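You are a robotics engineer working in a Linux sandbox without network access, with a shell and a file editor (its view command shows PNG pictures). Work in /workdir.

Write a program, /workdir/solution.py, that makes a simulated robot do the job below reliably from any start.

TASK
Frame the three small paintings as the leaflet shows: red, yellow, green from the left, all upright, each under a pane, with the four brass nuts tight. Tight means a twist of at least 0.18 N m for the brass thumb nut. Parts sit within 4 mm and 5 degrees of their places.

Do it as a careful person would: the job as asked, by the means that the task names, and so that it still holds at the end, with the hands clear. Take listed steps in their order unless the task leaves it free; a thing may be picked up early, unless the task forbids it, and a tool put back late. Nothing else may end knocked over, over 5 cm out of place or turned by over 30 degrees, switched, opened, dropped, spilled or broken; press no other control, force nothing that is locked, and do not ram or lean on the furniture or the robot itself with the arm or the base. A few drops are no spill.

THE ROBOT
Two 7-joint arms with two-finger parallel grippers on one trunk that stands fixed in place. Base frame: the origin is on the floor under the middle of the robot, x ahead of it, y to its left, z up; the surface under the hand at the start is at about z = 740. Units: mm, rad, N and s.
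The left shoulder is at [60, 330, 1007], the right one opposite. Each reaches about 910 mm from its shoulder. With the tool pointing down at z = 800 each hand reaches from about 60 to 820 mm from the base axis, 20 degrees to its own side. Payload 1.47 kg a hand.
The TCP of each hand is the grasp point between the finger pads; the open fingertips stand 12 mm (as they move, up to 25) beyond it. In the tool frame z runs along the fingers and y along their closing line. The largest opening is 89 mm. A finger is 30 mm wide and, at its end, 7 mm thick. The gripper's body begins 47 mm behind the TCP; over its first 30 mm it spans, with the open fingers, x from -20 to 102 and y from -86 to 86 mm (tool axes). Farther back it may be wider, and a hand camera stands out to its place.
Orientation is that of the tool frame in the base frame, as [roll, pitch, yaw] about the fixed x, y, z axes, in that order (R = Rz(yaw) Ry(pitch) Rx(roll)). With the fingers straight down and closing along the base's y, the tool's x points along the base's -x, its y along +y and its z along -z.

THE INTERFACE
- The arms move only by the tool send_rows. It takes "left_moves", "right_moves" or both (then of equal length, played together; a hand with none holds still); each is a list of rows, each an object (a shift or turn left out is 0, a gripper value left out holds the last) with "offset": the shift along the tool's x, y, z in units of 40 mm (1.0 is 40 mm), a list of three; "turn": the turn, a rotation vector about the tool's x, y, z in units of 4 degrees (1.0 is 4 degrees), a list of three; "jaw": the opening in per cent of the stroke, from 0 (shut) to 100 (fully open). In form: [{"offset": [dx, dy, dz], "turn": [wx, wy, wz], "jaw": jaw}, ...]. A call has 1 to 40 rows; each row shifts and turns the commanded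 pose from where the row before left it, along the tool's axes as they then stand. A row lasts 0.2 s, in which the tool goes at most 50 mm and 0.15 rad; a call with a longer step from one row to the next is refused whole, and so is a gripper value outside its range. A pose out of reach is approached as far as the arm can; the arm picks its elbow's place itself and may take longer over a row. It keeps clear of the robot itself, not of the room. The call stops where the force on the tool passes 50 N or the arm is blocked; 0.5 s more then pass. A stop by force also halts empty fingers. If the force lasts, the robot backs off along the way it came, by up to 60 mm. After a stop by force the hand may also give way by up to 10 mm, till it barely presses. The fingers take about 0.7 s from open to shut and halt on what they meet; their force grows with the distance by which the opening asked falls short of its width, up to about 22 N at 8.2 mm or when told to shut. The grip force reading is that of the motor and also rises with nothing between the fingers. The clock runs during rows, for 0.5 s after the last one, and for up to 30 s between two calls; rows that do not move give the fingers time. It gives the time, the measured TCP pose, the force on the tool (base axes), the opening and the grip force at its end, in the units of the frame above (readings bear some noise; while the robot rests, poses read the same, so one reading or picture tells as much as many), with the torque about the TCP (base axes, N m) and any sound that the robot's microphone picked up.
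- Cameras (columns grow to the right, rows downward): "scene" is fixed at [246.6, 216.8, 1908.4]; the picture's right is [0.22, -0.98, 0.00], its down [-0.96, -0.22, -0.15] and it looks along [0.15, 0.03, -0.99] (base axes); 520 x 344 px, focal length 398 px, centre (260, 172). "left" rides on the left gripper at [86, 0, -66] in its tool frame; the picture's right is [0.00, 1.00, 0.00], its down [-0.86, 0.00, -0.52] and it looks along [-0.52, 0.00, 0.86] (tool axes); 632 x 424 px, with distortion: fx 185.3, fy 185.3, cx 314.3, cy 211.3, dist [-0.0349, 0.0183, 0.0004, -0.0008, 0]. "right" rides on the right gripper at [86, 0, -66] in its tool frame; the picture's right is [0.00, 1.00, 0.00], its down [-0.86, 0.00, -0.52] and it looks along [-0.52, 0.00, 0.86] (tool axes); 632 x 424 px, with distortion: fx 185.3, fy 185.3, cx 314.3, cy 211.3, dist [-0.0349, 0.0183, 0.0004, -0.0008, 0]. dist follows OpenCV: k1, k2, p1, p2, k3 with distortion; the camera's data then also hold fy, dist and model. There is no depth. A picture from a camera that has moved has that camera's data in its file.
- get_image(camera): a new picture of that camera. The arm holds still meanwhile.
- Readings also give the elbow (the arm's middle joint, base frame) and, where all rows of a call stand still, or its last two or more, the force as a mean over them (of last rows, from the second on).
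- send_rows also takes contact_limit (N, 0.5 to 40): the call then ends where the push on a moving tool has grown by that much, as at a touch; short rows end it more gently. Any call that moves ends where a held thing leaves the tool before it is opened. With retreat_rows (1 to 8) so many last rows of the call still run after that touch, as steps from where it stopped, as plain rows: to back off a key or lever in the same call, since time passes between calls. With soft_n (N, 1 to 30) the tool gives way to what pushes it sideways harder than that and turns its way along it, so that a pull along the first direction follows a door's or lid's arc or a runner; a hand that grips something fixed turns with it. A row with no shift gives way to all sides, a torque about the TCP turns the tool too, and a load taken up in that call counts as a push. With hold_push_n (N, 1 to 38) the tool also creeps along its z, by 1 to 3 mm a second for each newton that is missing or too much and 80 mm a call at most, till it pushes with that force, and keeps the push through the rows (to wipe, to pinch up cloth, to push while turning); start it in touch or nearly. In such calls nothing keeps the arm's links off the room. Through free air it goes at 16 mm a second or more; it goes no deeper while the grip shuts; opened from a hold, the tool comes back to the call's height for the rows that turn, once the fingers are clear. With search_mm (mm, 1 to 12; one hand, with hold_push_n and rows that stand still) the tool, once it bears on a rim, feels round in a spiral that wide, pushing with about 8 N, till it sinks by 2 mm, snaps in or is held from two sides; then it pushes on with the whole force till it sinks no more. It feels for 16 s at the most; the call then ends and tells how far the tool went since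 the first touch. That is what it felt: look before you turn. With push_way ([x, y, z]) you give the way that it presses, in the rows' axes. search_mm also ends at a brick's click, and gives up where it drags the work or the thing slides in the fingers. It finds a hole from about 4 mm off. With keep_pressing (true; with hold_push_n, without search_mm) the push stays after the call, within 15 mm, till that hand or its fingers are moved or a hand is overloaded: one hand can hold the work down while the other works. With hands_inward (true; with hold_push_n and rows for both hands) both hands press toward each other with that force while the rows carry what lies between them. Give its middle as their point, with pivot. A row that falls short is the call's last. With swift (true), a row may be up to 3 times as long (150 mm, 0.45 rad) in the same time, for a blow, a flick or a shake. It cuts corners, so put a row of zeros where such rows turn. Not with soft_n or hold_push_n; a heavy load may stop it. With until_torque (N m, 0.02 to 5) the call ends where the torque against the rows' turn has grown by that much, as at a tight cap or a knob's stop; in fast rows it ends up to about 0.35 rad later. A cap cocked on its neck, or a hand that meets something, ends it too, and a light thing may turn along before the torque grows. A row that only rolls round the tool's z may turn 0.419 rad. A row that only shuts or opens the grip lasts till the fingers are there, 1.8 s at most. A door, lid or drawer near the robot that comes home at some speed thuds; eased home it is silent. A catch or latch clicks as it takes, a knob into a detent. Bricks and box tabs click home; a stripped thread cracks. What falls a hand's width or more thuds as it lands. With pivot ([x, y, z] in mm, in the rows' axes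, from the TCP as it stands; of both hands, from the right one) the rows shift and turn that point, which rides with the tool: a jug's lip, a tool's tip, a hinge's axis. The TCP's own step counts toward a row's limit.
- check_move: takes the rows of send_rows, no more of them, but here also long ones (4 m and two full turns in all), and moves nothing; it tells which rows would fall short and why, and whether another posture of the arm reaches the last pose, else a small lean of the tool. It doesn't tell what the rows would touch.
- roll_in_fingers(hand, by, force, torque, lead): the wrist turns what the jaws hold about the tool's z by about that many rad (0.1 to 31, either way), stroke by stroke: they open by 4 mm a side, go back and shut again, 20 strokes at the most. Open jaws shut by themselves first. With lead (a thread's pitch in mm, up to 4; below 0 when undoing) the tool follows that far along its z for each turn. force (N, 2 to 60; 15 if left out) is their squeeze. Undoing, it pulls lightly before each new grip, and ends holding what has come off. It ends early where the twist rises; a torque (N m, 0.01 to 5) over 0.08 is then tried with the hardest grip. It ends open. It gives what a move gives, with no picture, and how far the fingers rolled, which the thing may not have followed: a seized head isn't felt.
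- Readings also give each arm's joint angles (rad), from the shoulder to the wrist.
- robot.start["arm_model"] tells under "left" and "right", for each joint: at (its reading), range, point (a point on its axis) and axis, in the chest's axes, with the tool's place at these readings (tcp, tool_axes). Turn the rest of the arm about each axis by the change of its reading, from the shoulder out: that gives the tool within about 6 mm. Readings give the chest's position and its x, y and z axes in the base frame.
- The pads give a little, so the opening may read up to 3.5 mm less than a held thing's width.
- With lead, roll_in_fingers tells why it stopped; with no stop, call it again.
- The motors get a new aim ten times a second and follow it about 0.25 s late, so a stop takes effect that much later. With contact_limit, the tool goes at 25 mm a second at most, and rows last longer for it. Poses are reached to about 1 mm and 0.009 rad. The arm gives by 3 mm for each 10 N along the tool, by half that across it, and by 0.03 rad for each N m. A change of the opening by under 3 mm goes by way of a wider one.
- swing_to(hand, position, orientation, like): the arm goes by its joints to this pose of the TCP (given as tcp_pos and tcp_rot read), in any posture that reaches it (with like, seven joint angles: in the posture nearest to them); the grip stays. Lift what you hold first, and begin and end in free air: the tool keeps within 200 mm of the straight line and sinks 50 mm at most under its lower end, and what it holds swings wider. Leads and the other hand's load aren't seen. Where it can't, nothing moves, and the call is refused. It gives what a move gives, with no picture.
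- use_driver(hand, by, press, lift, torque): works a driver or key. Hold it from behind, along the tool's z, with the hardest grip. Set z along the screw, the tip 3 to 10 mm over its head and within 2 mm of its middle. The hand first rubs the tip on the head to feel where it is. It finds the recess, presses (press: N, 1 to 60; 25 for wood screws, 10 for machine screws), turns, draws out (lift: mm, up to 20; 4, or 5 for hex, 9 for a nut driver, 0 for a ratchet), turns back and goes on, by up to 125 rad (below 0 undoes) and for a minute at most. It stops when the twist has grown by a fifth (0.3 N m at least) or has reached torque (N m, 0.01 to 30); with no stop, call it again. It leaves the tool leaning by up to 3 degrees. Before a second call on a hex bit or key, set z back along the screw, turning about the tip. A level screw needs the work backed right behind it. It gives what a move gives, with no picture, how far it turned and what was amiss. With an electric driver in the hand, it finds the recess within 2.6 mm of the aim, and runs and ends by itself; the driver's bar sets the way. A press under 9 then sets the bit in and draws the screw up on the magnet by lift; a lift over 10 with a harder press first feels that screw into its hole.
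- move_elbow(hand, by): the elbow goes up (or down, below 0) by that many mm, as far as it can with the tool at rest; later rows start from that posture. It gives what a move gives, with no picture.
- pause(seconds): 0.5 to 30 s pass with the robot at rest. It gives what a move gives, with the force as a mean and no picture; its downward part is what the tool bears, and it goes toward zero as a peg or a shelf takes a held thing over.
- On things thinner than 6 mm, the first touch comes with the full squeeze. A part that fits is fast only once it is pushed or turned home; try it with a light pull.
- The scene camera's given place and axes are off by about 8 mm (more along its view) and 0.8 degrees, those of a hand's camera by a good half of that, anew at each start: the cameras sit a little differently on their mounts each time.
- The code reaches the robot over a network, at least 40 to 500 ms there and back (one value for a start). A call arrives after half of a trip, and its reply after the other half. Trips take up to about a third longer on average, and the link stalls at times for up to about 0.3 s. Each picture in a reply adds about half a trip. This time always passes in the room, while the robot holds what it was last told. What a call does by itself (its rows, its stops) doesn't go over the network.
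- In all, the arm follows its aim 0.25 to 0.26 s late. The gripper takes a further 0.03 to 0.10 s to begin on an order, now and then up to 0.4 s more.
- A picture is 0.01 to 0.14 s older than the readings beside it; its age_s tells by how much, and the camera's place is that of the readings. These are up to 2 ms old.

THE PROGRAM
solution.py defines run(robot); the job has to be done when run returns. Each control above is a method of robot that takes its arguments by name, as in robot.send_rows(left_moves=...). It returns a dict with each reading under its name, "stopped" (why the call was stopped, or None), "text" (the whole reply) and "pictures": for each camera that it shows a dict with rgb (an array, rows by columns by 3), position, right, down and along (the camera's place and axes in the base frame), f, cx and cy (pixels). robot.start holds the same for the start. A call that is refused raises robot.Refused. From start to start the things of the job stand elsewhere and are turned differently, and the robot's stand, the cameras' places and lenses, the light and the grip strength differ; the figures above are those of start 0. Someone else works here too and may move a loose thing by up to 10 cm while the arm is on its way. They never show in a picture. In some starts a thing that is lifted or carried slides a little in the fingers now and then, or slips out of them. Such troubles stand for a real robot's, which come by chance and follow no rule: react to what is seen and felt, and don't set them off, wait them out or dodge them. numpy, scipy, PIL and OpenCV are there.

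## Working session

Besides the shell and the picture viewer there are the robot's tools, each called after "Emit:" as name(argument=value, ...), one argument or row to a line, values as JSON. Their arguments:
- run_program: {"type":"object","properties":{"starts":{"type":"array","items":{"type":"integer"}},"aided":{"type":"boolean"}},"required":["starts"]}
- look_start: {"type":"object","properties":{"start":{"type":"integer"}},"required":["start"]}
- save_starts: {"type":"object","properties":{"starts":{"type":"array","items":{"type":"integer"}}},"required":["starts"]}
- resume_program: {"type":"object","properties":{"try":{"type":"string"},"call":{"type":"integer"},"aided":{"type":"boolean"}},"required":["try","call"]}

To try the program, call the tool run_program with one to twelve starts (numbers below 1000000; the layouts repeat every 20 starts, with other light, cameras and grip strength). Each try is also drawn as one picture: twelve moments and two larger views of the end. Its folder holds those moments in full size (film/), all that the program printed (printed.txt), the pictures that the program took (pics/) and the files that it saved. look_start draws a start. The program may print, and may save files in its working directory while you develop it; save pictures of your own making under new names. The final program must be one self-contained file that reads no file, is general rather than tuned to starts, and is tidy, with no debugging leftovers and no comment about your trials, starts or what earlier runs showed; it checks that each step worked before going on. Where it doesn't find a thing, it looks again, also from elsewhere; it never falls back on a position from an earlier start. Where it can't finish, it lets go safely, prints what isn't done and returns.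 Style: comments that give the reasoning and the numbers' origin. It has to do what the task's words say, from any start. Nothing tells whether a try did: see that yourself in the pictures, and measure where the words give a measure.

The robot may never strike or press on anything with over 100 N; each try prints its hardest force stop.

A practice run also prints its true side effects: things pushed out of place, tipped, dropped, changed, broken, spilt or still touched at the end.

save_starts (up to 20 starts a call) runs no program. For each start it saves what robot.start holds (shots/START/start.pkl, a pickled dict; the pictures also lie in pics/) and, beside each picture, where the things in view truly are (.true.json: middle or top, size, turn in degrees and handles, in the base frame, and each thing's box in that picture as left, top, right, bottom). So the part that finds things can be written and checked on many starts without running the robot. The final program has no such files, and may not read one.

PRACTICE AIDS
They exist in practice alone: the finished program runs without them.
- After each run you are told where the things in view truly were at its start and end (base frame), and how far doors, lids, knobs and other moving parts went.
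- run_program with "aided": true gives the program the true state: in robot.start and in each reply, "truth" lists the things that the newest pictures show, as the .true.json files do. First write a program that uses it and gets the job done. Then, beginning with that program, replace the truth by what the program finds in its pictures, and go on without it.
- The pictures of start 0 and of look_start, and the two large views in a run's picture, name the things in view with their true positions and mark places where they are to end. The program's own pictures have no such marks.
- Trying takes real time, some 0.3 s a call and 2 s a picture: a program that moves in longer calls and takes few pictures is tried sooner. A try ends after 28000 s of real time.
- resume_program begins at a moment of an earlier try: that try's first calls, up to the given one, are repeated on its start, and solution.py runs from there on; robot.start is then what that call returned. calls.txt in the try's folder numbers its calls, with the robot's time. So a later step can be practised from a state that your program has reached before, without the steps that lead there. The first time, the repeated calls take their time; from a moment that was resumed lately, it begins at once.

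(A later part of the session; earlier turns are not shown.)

View /workdir/runs/018_start10/film.png

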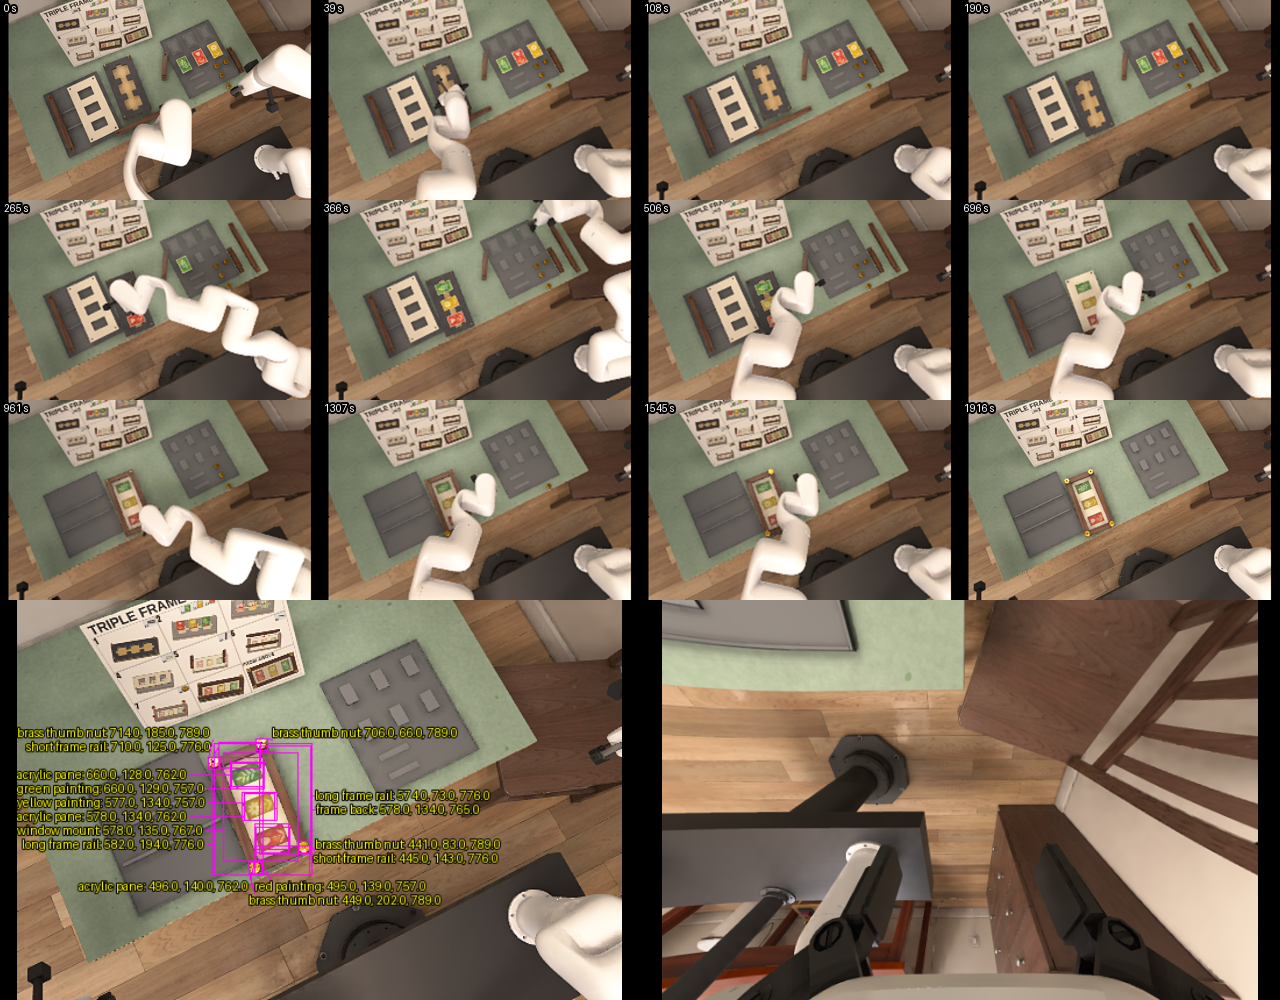

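```bash
cd /workdir && ls && wc -l src/*.py
```

```text
dev
pics
runs
shots
solution.py
src
start0
view
   87 src/a_geo.py
  174 src/b_shapes.py
  238 src/c_vision.py
  127 src/d_search.py
  199 src/e_hand.py
  287 src/f_room.py
  322 src/g_scout.py
  333 src/h_job.py
 1767 total
```

```bash
cd /workdir && cat src/a_geo.py src/b_shapes.py
```

```text
import functools
import itertools

import cv2
import numpy as np
from scipy.spatial.transform import Rotation

TABLE = 740.0                # height of the table; the frame's own height is measured
UP = np.array([0.0, 0.0, 1.0])
DOWN = np.diag([-1.0, 1.0, -1.0, 1.0])     # tool pointing down, camera towards -x


class Trouble(Exception):
    """A step did not work; the text says which."""


# ---------------------------------------------------------------------------
# Poses: 4 x 4 matrices in mm; angles in degrees
# ---------------------------------------------------------------------------

def pose(place=(0, 0, 0), yaw=0.0, tilt=(0, 0, 0)):
    """Turned by yaw about z, then by the rotation vector tilt, then put at place."""
    c, s = np.cos(np.radians(yaw)), np.sin(np.radians(yaw))
    result = np.eye(4)
    result[:3, :3] = cv2.Rodrigues(np.radians(tilt))[0] @ [[c, -s, 0], [s, c, 0], [0, 0, 1]]
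    result[:3, 3] = place
    return result


def inverse(matrix):
    return np.linalg.inv(matrix)


def apply(matrix, points):
    return np.asarray(points, float) @ matrix[:3, :3].T + matrix[:3, 3]


def turn_of(matrix):
    return np.degrees(Rotation.from_matrix(matrix[:3, :3]).as_rotvec())


def tilt_of(matrix):
    """The rotation vector that leans the upright onto the pose's z axis."""
    axis = np.array([-matrix[1, 2], matrix[0, 2], 0.0])
    size = np.linalg.norm(axis)
    return axis * np.degrees(np.arctan2(size, matrix[2, 2])) / max(size, 1e-9)


def yaw_of(matrix):
    return np.degrees(np.arctan2(matrix[1, 0] - matrix[0, 1], matrix[0, 0] + matrix[1, 1]))


def lean_of(matrix):
    return np.linalg.norm(tilt_of(matrix))


def apart(a, b):
    """Level distance between two poses."""
    return np.linalg.norm(a[:2, 3] - b[:2, 3])


def unit(vectors):
    return vectors / np.maximum(np.linalg.norm(vectors, axis=-1, keepdims=True), 1e-9)


def ramp(value, zero, one):
    return np.clip((value - zero) / (one - zero), 0, 1)


def box(length, width, bottom, top, x=0.0, y=0.0):
    return np.array([[x - length / 2, y - width / 2, bottom], [x + length / 2, y + width / 2, top]])


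def corners(where, solid):
    return apply(where, list(itertools.product(*solid.T)))


def rays_hit(eye, points, boxes, reach):
    """Which rays from eye through points meet a box within reach times the point's distance."""
    way = points - eye
    way = np.where(abs(way) < 1e-9, 1e-9, way)
    hit = np.zeros(len(points), bool)
    for low, high in boxes:
        a, b = (low - eye) / way, (high - eye) / way
        enter, leave = np.minimum(a, b).max(1), np.maximum(a, b).min(1)
        hit |= (enter < leave) & (enter < reach) & (leave > 0)
    return hit
# ---------------------------------------------------------------------------
# The parts. Each has its origin in the middle of its underside. Sizes were
# measured with the hand cameras; every fit of the kit has 1 mm of play.
# ---------------------------------------------------------------------------

PITCH = 82.0                 # between pockets, and between the mount's windows
STUDS = [(x, y) for x in (-133.0, 133.0) for y in (-60.0, 60.0)]
POCKET_FLOOR, FRAME_TOP, MOUNT_TOP, RAIL_TOP, STUD_TOP = 14.0, 24.0, 28.0, 42.0, 50.0
# The leaflet is an A3 card that leans back; its origin is the middle of its foot. The box is
# 10 mm too large each way, and thick enough to take in the stand behind the card.
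LEAFLET, LEAFLET_LEAN = box(60, 440, -10, 307, x=30), 30.0

# How an edge of each material shows: weights on log (R, G, B), and by how much that sum is
# at least higher on the material than on what may lie behind it. Brass is yellow, or glares white.
# A pane is clear; only its side faces show, as teal lines.
CONTRAST = {'dark': [((0, -1.5, 1), 0.15)], 'ivory': [((0, 0, 1), 0.12)], 'print': [((0, 0, -1), 0.30)],
            'wood': [((1, -1, 0), 0.10)], 'brass': [((0, 1, -1), 0.25), ((1, 0, 0), 0.35)],
            'bore': [((0, 1, 0), 0.25)], 'crease': [((1, 0, 0), 0.15)],
            'seam': [((-1, 0, 0), 0.08)], 'teal': [((-1, 1, 0), 0.015)]}
LINES = 'seam', 'teal'       # these show as thin lines, the others as steps


class Edges:
    """Points on edges of one material, with the edge's direction and its two faces' normals."""

    def __init__(self, material, samples, solids=()):
        self.material, self.solids = material, solids
        self.point, self.along, self.face, self.other = (np.array(a, float) for a in zip(*samples))

    def shifted(self, by):
        return Edges(self.material, zip(self.point + by, self.along, self.face, self.other))


def rectangle(length, width, z, x=0.0, face=1, hollow=False, step=5.0):
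    """Samples round the rim of a top (face 1) or underside (-1), short of the corners."""
    for axis, sign in itertools.product((0, 1), (-1, 1)):
        normal, along = np.eye(3)[axis] * sign, np.eye(3)[1 - axis]
        half, span = (length, width)[axis] / 2, (length, width)[1 - axis] / 2 - 2.5
        for t in np.linspace(-span, span, max(5, int(2 * span / step))):
            yield normal * half + along * t + (x, 0, z), along, face * UP, -normal if hollow else normal


def circle(radius, z, x=0.0, face=1, hollow=False, count=16):
    for angle in np.arange(count) * 2 * np.pi / count:
        normal = np.array([np.cos(angle), np.sin(angle), 0])
        yield normal * radius + (x, 0, z), np.cross(UP, normal), face * UP, -normal if hollow else normal


def cylinder_side(radius, heights, count=24):
    """Lines up a cylinder's side; in each view two of them are its outline."""
    half = pose(yaw=180 / count)[:3, :3]
    for z in heights:
        for point, _, _, normal in circle(radius, z, count=count):
            yield point, UP, half @ normal, half.T @ normal


def block(solid):
    """Samples on the twelve edges of a box that is centred on the z axis."""
    (_, _, bottom), (x, y, top) = solid
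    yield from rectangle(2 * x, 2 * y, top)
    yield from rectangle(2 * x, 2 * y, bottom, face=-1)
    for i, j, z in itertools.product((-1, 1), (-1, 1), np.linspace(bottom + 2, top - 2, 2)):
        yield (i * x, j * y, z), UP, (i, 0, 0), (0, j, 0)


def stud_edges(bottom):
    """A stud as far as it stands out above the given height, up to where its point tapers."""
    top = STUD_TOP - 1.8
    return Edges('brass', [*circle(2.9, top), *cylinder_side(2.9, np.arange(top - 0.7, bottom + 1, -1.5))])


class Shape:
    """What is known of a kind of part.

    edges   what a pose is fitted to
    colour, stencil   the map and the pattern (+1 on the part, -1 off it) that it is searched with
    turns   the yaws that leave it the same
    holds   ways to grip it: (x, y, yaw of the tool, width)
    depth   how far below its top the fingertips go
    """

    def __init__(self, name, size, edges, colour, stencil, turns=(0, 180), holds=(), depth=0.0):
        self.name, self.size, self.edges = name, np.array(size, float), edges
        self.colour, self.stencil = colour, stencil
        self.turns, self.holds, self.depth = turns, holds, depth
        self.solid = box(size[0], size[1], 0, size[2])
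        # A rail's edges are best seen from both its long sides, and the others' from both their ends.
        self.view_yaw = 0 if colour == 'wood' else 90
        # The stencil's score that is worth a close look, and the share of the edges that must be found then.
        # A chair or the table's edge gives a rail up to a half of both, a tray's blocks a pane nearly as much.
        self.likely, self.least = {'wood': (0.6, 0.6), 'teal': (0.48, 0.55)}.get(colour, (0.3, 0.45))
        # About how high its top is, on the table, a tray or a tray's blocks.
        self.height = TABLE + (11 if colour == 'teal' else 17)


def within(x, y, length, width):
    return (abs(x) <= length / 2) & (abs(y) <= width / 2)


def in_windows(x, y, length, width):
    return sum(within(x - k * PITCH, y, length, width) for k in (-1, 0, 1)) > 0


def patch(length, width):
    """A filled oblong in a clear border, whose ends count as much as its sides."""
    return lambda x, y: (1.0 * within(x, y, length - 4, width - 4)
                         - within(x, abs(y) - width / 2 - 7, length, 8) / length * width
                         - within(abs(x) - length / 2 - 7, y, 8, width))


def frame_shape():
    # Pockets 54 x 78, joined by a channel 28 wide that breaks their long sides.
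    pockets = [[s for s in rectangle(54, 78, FRAME_TOP, k * PITCH, hollow=True) if abs(s[0][1]) > 16]
               for k in (-1, 0, 1)]
    edges = [Edges('dark', samples) for samples in (rectangle(290, 144, FRAME_TOP), *pockets)]
    return Shape('frame back', (290, 144, FRAME_TOP), edges, 'dark',
                 lambda x, y: (1.0 * (within(x, y, 286, 140) & ~in_windows(x, y, 58, 82) & (abs(y) > 16))
                               - in_windows(x, y, 48, 72) - (within(x, y, 322, 176) & ~within(x, y, 302, 156))),
                 holds=[(k * PITCH, y, 0, 33) for k in (-1, 0, 1) for y in (-55.5, 55.5)], depth=7)


def mount_shape():
    windows = [s for k in (-1, 0, 1) for s in rectangle(46, 70, 4, k * PITCH, hollow=True)]
    # The stencil leaves out the border, so that it also fits once the rails cover that.
    return Shape('window mount', (290, 144, 4), [Edges('ivory', [*rectangle(290, 144, 4), *windows])], 'ivory',
                 lambda x, y: 1.0 * (within(x, y, 238, 92) & ~in_windows(x, y, 50, 74)) - in_windows(x, y, 42, 66),
                 holds=[(x, y, 90, 36) for y in (0, -15, 15) for x in (-41, 41)], depth=4.8)


# A pad begins 3 mm above the fingertip, so a plate must be gripped deeper than that.
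PLATE_HOLDS = [(0, y, 90, 52) for y in (0, -10, 10, -20, 20)] + [(0, 0, 0, 76)]


def painting_shape(colour):
    # The print inside the white border shows from every side and on every ground.
    edges = Edges('print', rectangle(47.8, 71.8, 6, step=3))
    return Shape(colour + ' painting', (52, 76, 6), [edges], colour, patch(48, 72), (0,), PLATE_HOLDS, 4.2)


def pane_shape():
    return Shape('pane', (52, 76, 4), [Edges('teal', rectangle(52, 76, 2, step=3))], 'teal',
                 lambda x, y: (1.0 * (within(x, y, 54, 78) & ~within(x, y, 49, 73))
                               - (within(x, y, 42, 66) | within(x, y, 70, 94) & ~within(x, y, 62, 86))),
                 holds=PLATE_HOLDS, depth=4.2)


def rail_shape(name, length, hole, tongue, holds):
    """Rails meet in half laps: tongues 25 long and 7 thick, below (0) or on top (7)."""
    slab, body = box(length, 24, tongue, tongue + 7), box(length - 50, 24, 7 - tongue, 14 - tongue)
    outline = [s for solid in (slab, body) for s in block(solid)
               if s[0][2] != 7 or abs(s[0][0]) > length / 2 - 24]
    holes = [s for x in (-hole, hole) for s in circle(4, tongue + 7, x, hollow=True)]
    # The outline hardly changes as a rail rolls; the crease between its lit top and its dim side does.
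    creases = [s for s in rectangle(length - 50 * (tongue == 0), 24, 14) if s[3][1]]
    edges = [Edges('wood', outline, (slab, body)), Edges('bore', holes), Edges('crease', creases)]
    if tongue:
        # A dark groove across the top marks where a tongue begins, whatever lies behind the rail.
        edges.append(Edges('seam', [s for s in rectangle(length - 50, 24, 14, step=2) if s[3][0]]))
    return Shape(name, (length, 24, 14), edges, 'wood', patch(length, 26),
                 holds=[(x, 0, 0, 24) for x in holds], depth=10.5)


def nut_shape():
    outline = [*circle(12.2, 13.6, count=24), *circle(12.2, 0.4, face=-1, count=24), *cylinder_side(12.4, (3, 7, 11))]
    edges = [Edges('brass', outline), Edges('bore', circle(3.3, 14, hollow=True))]
    return Shape('nut', (26, 26, 14), edges, 'brass',
                 lambda x, y: 1.0 * (np.hypot(x, y) < 12) - (abs(np.hypot(x, y) - 21) < 3),
                 range(0, 360, 30), [(0, 0, yaw, 26) for yaw in range(0, 180, 30)], 10.5)


FRAME, MOUNT, PANE, NUT = frame_shape(), mount_shape(), pane_shape(), nut_shape()
PAINTINGS = [painting_shape(colour) for colour in ('red', 'yellow', 'green')]
SHORT_RAIL = rail_shape('short rail', 144, 60, 0, (0, -15, 15, -28, 28))
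LONG_RAIL = rail_shape('long rail', 290, 133, 7, (-50, 50, -70, 70, -90, 90, 0))
```

```bash
cd /workdir && cat src/c_vision.py src/d_search.py
```

```text
# ---------------------------------------------------------------------------
# Pictures
# ---------------------------------------------------------------------------

def fingertip(width):
    """How far the fingertips stand beyond the TCP: they swing on links 55 mm long."""
    return np.sqrt(55.0 ** 2 - (width / 2 - 8.9) ** 2) - 29.3


CENTRE = 0.3                 # px by which a picture's middle lies before the one that is given (measured)


class Camera:
    """A hand camera, with what has been learnt about how it really sits."""

    def __init__(self):
        self.correction = np.eye(4)      # in the camera's own axes
        self.offsets = []                # its given place less the one that follows from the tool's reading
        self.table = None                # the table's colour in its latest picture that showed enough of it

    def offset(self):
        return np.median(self.offsets, 0)


class View:
    """One picture of a hand camera."""

    def __init__(self, picture, camera, tool, width):
        self.camera, self.lens, self.width = camera, picture, width
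        self.given = np.eye(4)
        axes = np.array([picture[k] for k in ('right', 'down', 'along')]).T
        self.given[:3, :3], self.given[:3, 3] = Rotation.from_matrix(axes).as_matrix(), picture['position']
        self.tool = tool
        camera.offsets.append(self.given[:3, 3] - apply(tool, (86.4, 0, -66.4)))
        # Blurred edges lie where they should if the grey values are raised to 1.5.
        self.image = (np.asarray(picture['rgb'], np.float32)[..., :3] / 255) ** 1.5
        self.free, self.colours = self.not_gripper(), None

    def maps(self):
        self.colours = self.colours or colour_maps(self)
        return self.colours

    def eye(self):
        """The camera's pose, in the frame of this hand's own readings."""
        return pose(-self.camera.offset()) @ self.given @ self.camera.correction

    def project(self, points):
        local = apply(inverse(self.eye()), points)
        depth = np.maximum(local[..., 2], 1.0)
        x, y = (np.clip(local[..., i] / depth, -2.5, 2.5) for i in (0, 1))
        k1, k2, p1, p2, k3 = self.lens['dist']
        r2 = x * x + y * y
        radial = 1 + r2 * (k1 + r2 * (k2 + r2 * k3))
        u = x * radial + 2 * p1 * x * y + p2 * (r2 + 2 * x * x)
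        v = y * radial + 2 * p2 * x * y + p1 * (r2 + 2 * y * y)
        return np.stack([self.lens['f'] * u + self.lens['cx'] - CENTRE,
                         self.lens['fy'] * v + self.lens['cy'] - CENTRE], -1)

    def not_gripper(self):
        """Mask of the pixels that neither the fingers nor the gripper's body cover."""
        free = np.ones(self.image.shape[:2], np.uint8)
        half, tip = self.width / 2, fingertip(self.width)
        solids = [[(x, side * (half + y), z) for x in (-17, 17)
                   for y, z in ((0, tip), (9, tip), (0, tip - 48), (24, tip - 36), (50, tip - 70))]
                  for side in (-1, 1)]
        solids.append([(x, y, -43) for x in (-20, 42) for y in (-75, 75)])
        for solid in solids:
            outline = self.project(apply(self.tool, solid))
            cv2.fillConvexPoly(free, cv2.convexHull(outline.round().astype(np.int32)), 0)
        free = cv2.erode(free, np.ones((7, 7), np.uint8), borderType=cv2.BORDER_CONSTANT, borderValue=0)
        return free.astype(np.float32)

    def sees(self, points):
        ahead = apply(inverse(self.eye()), points)[..., 2] > 20
        return ahead & (sample(self.free, self.project(points), cv2.INTER_NEAREST) > 0)


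def sample(image, pixels, how=cv2.INTER_LINEAR):
    grid = pixels.astype(np.float32).reshape(len(pixels), -1, 2)
    return cv2.remap(image, grid, None, how).reshape(pixels.shape[:-1] + image.shape[2:])


def log_colour(values):
    """Log of the grey values; the small constant quiets the grain in the dark."""
    return np.log(np.maximum(values, 0) + 0.01) / 1.5


def trace(view, edges, where, radius, screens=()):
    """Look for edges up to radius mm beside where they should be, if the part's pose is `where`.

    Gives, for the points in view: the points, the picture's normals there, the pixels found, and
    which were found at all. screens are (pose, box) of things that may stand in the way.
    """
    eye = view.eye()[:3, 3]
    local_eye = apply(inverse(where), eye)
    sight = unit(local_eye - edges.point)
    facing, other = (sight * edges.face).sum(1), (sight * edges.other).sum(1)
    outward = edges.other
    if edges.material == 'teal':
        keep = abs(other) > 0.12                     # a side face seen edge on has no width
    elif edges.material in ('print', 'bore'):
        keep = facing > 0.2
    elif edges.material == 'seam':
        keep = facing > 0.7                          # a groove shows only from above
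    elif edges.material == 'crease':
        keep = (facing > 0.2) & (other > 0.15)
    else:
        keep = (facing > 0.02) != (other > 0.02)     # on the outline one face shows and the other does not
        outward = edges.face + edges.other
        keep &= ~rays_hit(local_eye, edges.point + 0.5 * outward, edges.solids, np.inf)
    if edges.material == 'wood':
        keep &= sight[:, 2] > 0.5                    # at a glancing angle the varnish shows pale grey
    points = apply(where, edges.point)
    keep &= view.sees(points)
    # One rail does not show against another, so for these edges a screen behind is as bad as one in front.
    reach = np.inf if edges.material in ('wood', 'bore') else 1
    for screen, solid in screens:
        back = inverse(screen)
        keep &= ~rays_hit(apply(back, eye), apply(back, points), [solid + [[-2], [2]]], reach)
    if not keep.any():
        return np.zeros((0, 3)), np.zeros((0, 2)), np.zeros((0, 2)), np.zeros(0, bool)
    points, turn = points[keep], where[:3, :3].T
    pixels = view.project(points)
    along = unit(view.project(points + 0.1 * edges.along[keep] @ turn) - pixels)
    normal = along[:, ::-1] * (1, -1)
    outward = view.project(points + 0.1 * outward[keep] @ turn) - pixels
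    normal *= np.where((normal * outward).sum(1) < 0, -1, 1)[:, None]

    # Colour profiles across the edge in half pixels, each the mean of three.
    limit = np.clip(radius * view.lens['f'] / np.linalg.norm(points - eye, axis=1), 1.5, 16)
    steps = np.arange(-np.ceil(limit.max()) - 4, np.ceil(limit.max()) + 4.1, 0.5)
    line = pixels[:, None] + normal[:, None] * steps[:, None]
    colour = sum(sample(view.image, line + k * along[:, None], cv2.INTER_CUBIC) for k in (-1, 0, 1)) / 3
    value = log_colour(colour) @ np.array([np.divide(*way) for way in CONTRAST[edges.material]]).T

    def beside(values, by):
        return np.roll(values, -by, 1)

    if edges.material in LINES:
        value = sum(beside(value[..., 0], by) for by in range(-2, 3)) / 5
        strength = value - (beside(value, -7) + beside(value, 7)) / 2
        contrast = value - np.maximum(beside(value, -7), beside(value, 7))
    else:
        strength = np.linalg.norm(beside(colour, 1) - beside(colour, -1), axis=2)
        contrast = (beside(value, -3) - beside(value, 3)).max(2)
    before, after = beside(strength, -1), beside(strength, 1)
    peak = (strength >= before) & (strength > after) & (contrast > 1) & (abs(steps) <= limit[:, None])
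    score = peak * np.sqrt(abs(strength)) * ramp(contrast, 0, 3) / (1 + (steps / limit[:, None]) ** 2)
    best = (np.arange(len(points)), score.argmax(1))
    bend = before[best] - 2 * strength[best] + after[best]
    found = steps[best[1]] + 0.25 * (before[best] - after[best]) / np.minimum(bend, -1e-9)
    good = score[best] > 0
    # It says nothing against a pane if a side that is seen within 20 degrees of edge on does not show.
    counted = good | (edges.material != 'teal') | (abs(other[keep]) > 0.35)
    return points[counted], normal[counted], (pixels + normal * found[:, None])[counted], good[counted]


def misfit(view, points, normal, found):
    """How many pixels the points lie beside their edges, and how that changes as they move."""
    pixels = view.project(points)
    slope = np.stack([((view.project(points + 0.01 * axis) - pixels) * normal).sum(1) * 100 for axis in np.eye(3)], 1)
    return ((pixels - found) * normal).sum(1), slope


def leverage(slope, points, about):
    """The change of the misfit with a shift (mm) and turn (degrees) of the points in the axes of `about`."""
    moment = np.cross(points - about[:3, 3], slope)
    return np.hstack([slope @ about[:3, :3], np.radians(moment @ about[:3, :3])])


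def nudged(where, step):
    return where @ pose(step[:3], tilt=step[3:])


# How far a pose is believed beforehand: shifts in mm and turns in degrees, in the part's axes.
LOOSE = (10, 10, 6, 15, 15, 10)
LEVEL = (10, 10, 6, 0.01, 0.01, 10)
SLIDING = (10, 10, 0.01, 0.01, 0.01, 10)
SEATED = (1.5, 1.5, 0.5, 0.01, 0.01, 0.5)


class Fit:
    """A pose that is being fitted to edges.

    seen, count, support   how many edge points are in view, how many of them agree, and the share of those
    """

    def __init__(self, edges, where, belief, screens=()):
        self.edges, self.start, self.belief, self.screens = edges, where, np.array(belief, float), screens
        self.pose, self.seen, self.count, self.support = where, 0, 0, 0.0


def refine(fits, views, radii=(6, 4, 2.5, 1.5, 1.0), camera=None):
    """Move the fits onto the edges in the views, searching ever closer.

    With a camera given, how it sits on the hand is fitted along with them.
    """
    size = 6 * len(fits) + 6
    for radius in radii:
        traces, totals = [], np.zeros(len(fits))
        for (k, fit), view in itertools.product(enumerate(fits), views):
            parts = [trace(view, edges, fit.pose, radius, fit.screens) for edges in fit.edges]
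            points, normal, found, good = (np.concatenate(column) for column in zip(*parts))
            totals[k] += len(points)
            if good.any():
                traces.append((k, view, apply(inverse(fit.pose), points[good]), normal[good], found[good]))
        for _ in range(3):
            matrix, vector, agreeing = np.zeros((size, size)), np.zeros(size), np.zeros(len(fits))
            for k, view, local, normal, found in traces:
                points = apply(fits[k].pose, local)
                error, slope = misfit(view, points, normal, found)
                rows = np.zeros((len(points), size))
                rows[:, 6 * k:6 * k + 6] = leverage(slope, points, fits[k].pose)
                if camera:
                    rows[:, -6:] = -leverage(slope, points, view.eye())
                # Each point counts as good to half a pixel; stray ones hardly count.
                weight = 4 / (1 + (error / (0.35 * radius)) ** 2)
                matrix += rows.T @ (rows * weight[:, None])
                vector -= rows.T @ (error * weight)
                agreeing[k] += (abs(error) < 0.7).sum()
            # The mount of a camera is off by some 5 mm and half a degree.
            drift = [inverse(fit.start) @ fit.pose for fit in fits] + [camera.correction if camera else np.eye(4)]
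            belief = np.concatenate([fit.belief for fit in fits] + [(5, 5, 5, 0.5, 0.5, 0.5)])
            matrix += np.diag(belief ** -2.0)
            vector -= np.concatenate([np.r_[d[:3, 3], turn_of(d)] for d in drift]) / belief ** 2
            step = np.linalg.solve(matrix, vector)
            for k, fit in enumerate(fits):
                fit.pose = nudged(fit.pose, step[6 * k:6 * k + 6])
            if camera:
                camera.correction = nudged(camera.correction, step[-6:])
    for fit, seen, count in zip(fits, totals, agreeing):
        fit.seen, fit.count, fit.support = seen, count, count / max(seen, 1)
    return fits[0]


def support(edges, where, view):
    """The share of a part's edge points in one view that lie on edges."""
    return refine([Fit(edges, where, [0.01] * 6)], [view], (1.0,)).support
# ---------------------------------------------------------------------------
# Searching: colour maps, laid out as seen from above, and matched with stencils
# ---------------------------------------------------------------------------

def colour_maps(view):
    """For each material, how much each pixel looks like it (0 to 1).

    Colours are log ratios to the green table's, which takes out the light and the camera's cast.
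    """
    logs = log_colour(cv2.GaussianBlur(view.image, (0, 0), 0.6))
    colour = np.dstack([logs[..., 1], logs[..., 0] - logs[..., 1], logs[..., 2] - logs[..., 1]])
    light, red, blue = colour.transpose(2, 0, 1)
    table = (abs((red + blue) / 2 + 0.185) < 0.115) & (abs(red - blue) < 0.45) & (light > -1.15) & (view.free > 0)
    if table.sum() > 4000 or view.camera.table is None:
        view.camera.table = np.median(colour[table] if table.any() else colour.reshape(-1, 3), 0)
    light, red, blue = (colour - view.camera.table).astype(np.float32).transpose(2, 0, 1)
    grey, warm = (red + blue) / 2, red - blue
    lines = cv2.morphologyEx(-red, cv2.MORPH_TOPHAT, np.ones((11, 11), np.uint8))
    return {
        'table': ramp(abs(grey), 0.07, 0.035) * ramp(abs(warm), 0.2, 0.12) * ramp(light, -0.9, -0.7),
        'dark': ramp(light, -0.15, -0.4) * ramp(grey, 0.04, 0.08) * ramp(warm, 0.25, 0.12),
        'ivory': ramp(light, -0.05, 0.15) * ramp(grey, 0.02, 0.05) * ramp(warm, 0.3, 0.2),
        'wood': ramp(red, 0.2, 0.3) * ramp(red, 0.75, 0.6) * ramp(blue, -0.45, -0.3) * ramp(light, 0.3, 0.1),
        'brass': ramp(blue, -0.3, -0.55) * ramp(red, 0.08, 0.18),
        'red': ramp(red, 0.45, 0.62) * ramp(light, -1.1, -0.9),
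        'yellow': ramp(blue, -0.4, -0.7) * ramp(red, 0.0, 0.1) * ramp(red, 0.6, 0.45),
        'green': ramp(red, 0.0, -0.12) * ramp(blue, -0.15, -0.35),
        'teal': ramp(lines, 0.015, 0.06) * ramp(blue, -0.25, -0.1) * ramp(red, 0.25, 0.15),
    }


class Sheet:
    """A piece of a level plane, in square cells, and where the views show them.

    Left out is what a view shows in front of the leaflet, and beyond the rim of the table.
    """

    def __init__(self, views, low, high, height, step, leaflet=None, rim=None):
        self.views, self.step, self.low = views, step, np.array(low[:2], float)
        xs, ys = (np.arange(low[i], high[i], step) for i in (0, 1))
        self.points = np.stack(np.broadcast_arrays(xs[:, None], ys[None], height), -1).astype(float)
        self.pixels, self.weights = [view.project(self.points) for view in views], []
        for view in views:
            eye = view.eye()[:3, 3]
            seen = view.sees(self.points)
            if leaflet is not None:
                back = inverse(leaflet)
                hidden = rays_hit(apply(back, eye), apply(back, self.points.reshape(-1, 3)), [LEAFLET], 1)
                seen &= ~hidden.reshape(seen.shape)
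            if rim is not None:
                seen &= self.polygon(eye[:2] + (rim - eye[:2]) * (eye[2] - height) / (eye[2] - TABLE))
            # The nearest, steepest view counts most.
            self.weights.append(seen * ((eye[2] - height) / np.linalg.norm(self.points - eye, axis=2)) ** 8)

    def layers(self, colour):
        return [sample(view.maps()[colour], pixels) * (weight > 0)
                for view, pixels, weight in zip(self.views, self.pixels, self.weights)]

    def blend(self, colour):
        total = sum(layer * weight for layer, weight in zip(self.layers(colour), self.weights))
        return (total / np.maximum(sum(self.weights), 1e-12)).astype(np.float32)

    def cells(self, points):
        """Points as OpenCV wants them for drawing on a layer."""
        return ((np.asarray(points)[:, :2] - self.low) / self.step)[:, ::-1].round().astype(np.int32)

    def polygon(self, points):
        mask = np.zeros(self.points.shape[:2], np.uint8)
        return cv2.fillConvexPoly(mask, cv2.convexHull(self.cells(points)), 1) > 0

    def match(self, layers, stencil, size, yaws):
        """For each cell the best score of the stencil centred there, and the yaw it had.

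        The score is a layer's mean on the stencil's plus side less that on its minus side.
        """
        count = int(size / self.step) + 1
        x, y = np.mgrid[-count:count + 1, -count:count + 1] * self.step
        best, best_yaw = np.full(layers[0].shape, -np.inf), np.zeros(layers[0].shape)
        for yaw in yaws:
            c, s = np.cos(np.radians(yaw)), np.sin(np.radians(yaw))
            kernel = stencil(c * x + s * y, c * y - s * x)
            plus, minus = np.maximum(kernel, 0), np.maximum(-kernel, 0)
            kernel = (plus / plus.sum() - minus / max(minus.sum(), 1)).astype(np.float32)
            score = np.max([cv2.filter2D(layer.astype(np.float32), -1, kernel, borderType=cv2.BORDER_CONSTANT)
                            for layer in layers], 0)
            best_yaw[score > best] = yaw
            best = np.maximum(best, score)
        return best, best_yaw


def candidates(shape, sheet, allowed, count):
    """The likeliest level poses of a shape on the sheet, best first, with their scores."""
    reach = np.hypot(*shape.size[:2]) / 2
    # Yaws so close that the corners are at most 2.5 mm, or a fortieth of the length, off.
    yaws = [0] if shape is NUT else np.arange(-90, 90, np.degrees(max(4, reach / 20) / reach))
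    # Glare hides a nut or a pane's sides in some views, and the thin lines of two views do not coincide.
    layers = sheet.layers(shape.colour) if shape in (NUT, PANE) else [sheet.blend(shape.colour)]
    score, yaw = sheet.match([layer * allowed for layer in layers], shape.stencil, reach + 24, yaws)
    for _ in range(count):
        cell = np.unravel_index(score.argmax(), score.shape)
        where = pose(sheet.points[cell] - shape.size[2] * UP, yaw[cell])
        yield score[cell], where
        score[sheet.polygon(corners(where, shape.solid * (1.6, 1.6, 1)))] = -np.inf


def find_leaflet(views, frame):
    """The leaflet's pose, from its foot: paper behind a line, the table before it and beside it."""
    far = corners(frame, FRAME.solid)[:, 0].max()
    sheet = Sheet(views, (far - 100, -450), (far + 350, 800), TABLE + 4, 2.0)
    paper = sheet.blend('ivory') - sheet.blend('table') - sheet.blend('dark') / 2

    def foot(x, y):
        return (1.0 * within(x - 8, y, 14, 416) - within(x + 8, y, 14, 416)
                - 4.0 * within(x - 6, abs(y) - 232, 12, 24))

    score, yaw = sheet.match([paper], foot, 250, np.arange(-20, 20.1, 1.0))
    score[sheet.points[..., 0] < far - 30] = -np.inf
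    cell = np.unravel_index(score.argmax(), score.shape)
    return pose(sheet.points[cell], yaw[cell]) @ pose(tilt=(0, LEAFLET_LEAN, 0))


def bare_table(sheet):
    """Where some view sees the table itself; specks and scribbles on it are passed over."""
    bare = (np.max(sheet.layers('table'), 0) > 0.5).astype(np.uint8)
    for operation, size in ((cv2.MORPH_OPEN, 2), (cv2.MORPH_CLOSE, 5), (cv2.MORPH_OPEN, 5)):
        bare = cv2.morphologyEx(bare, operation, np.ones((size, size), np.uint8))
    return bare
```

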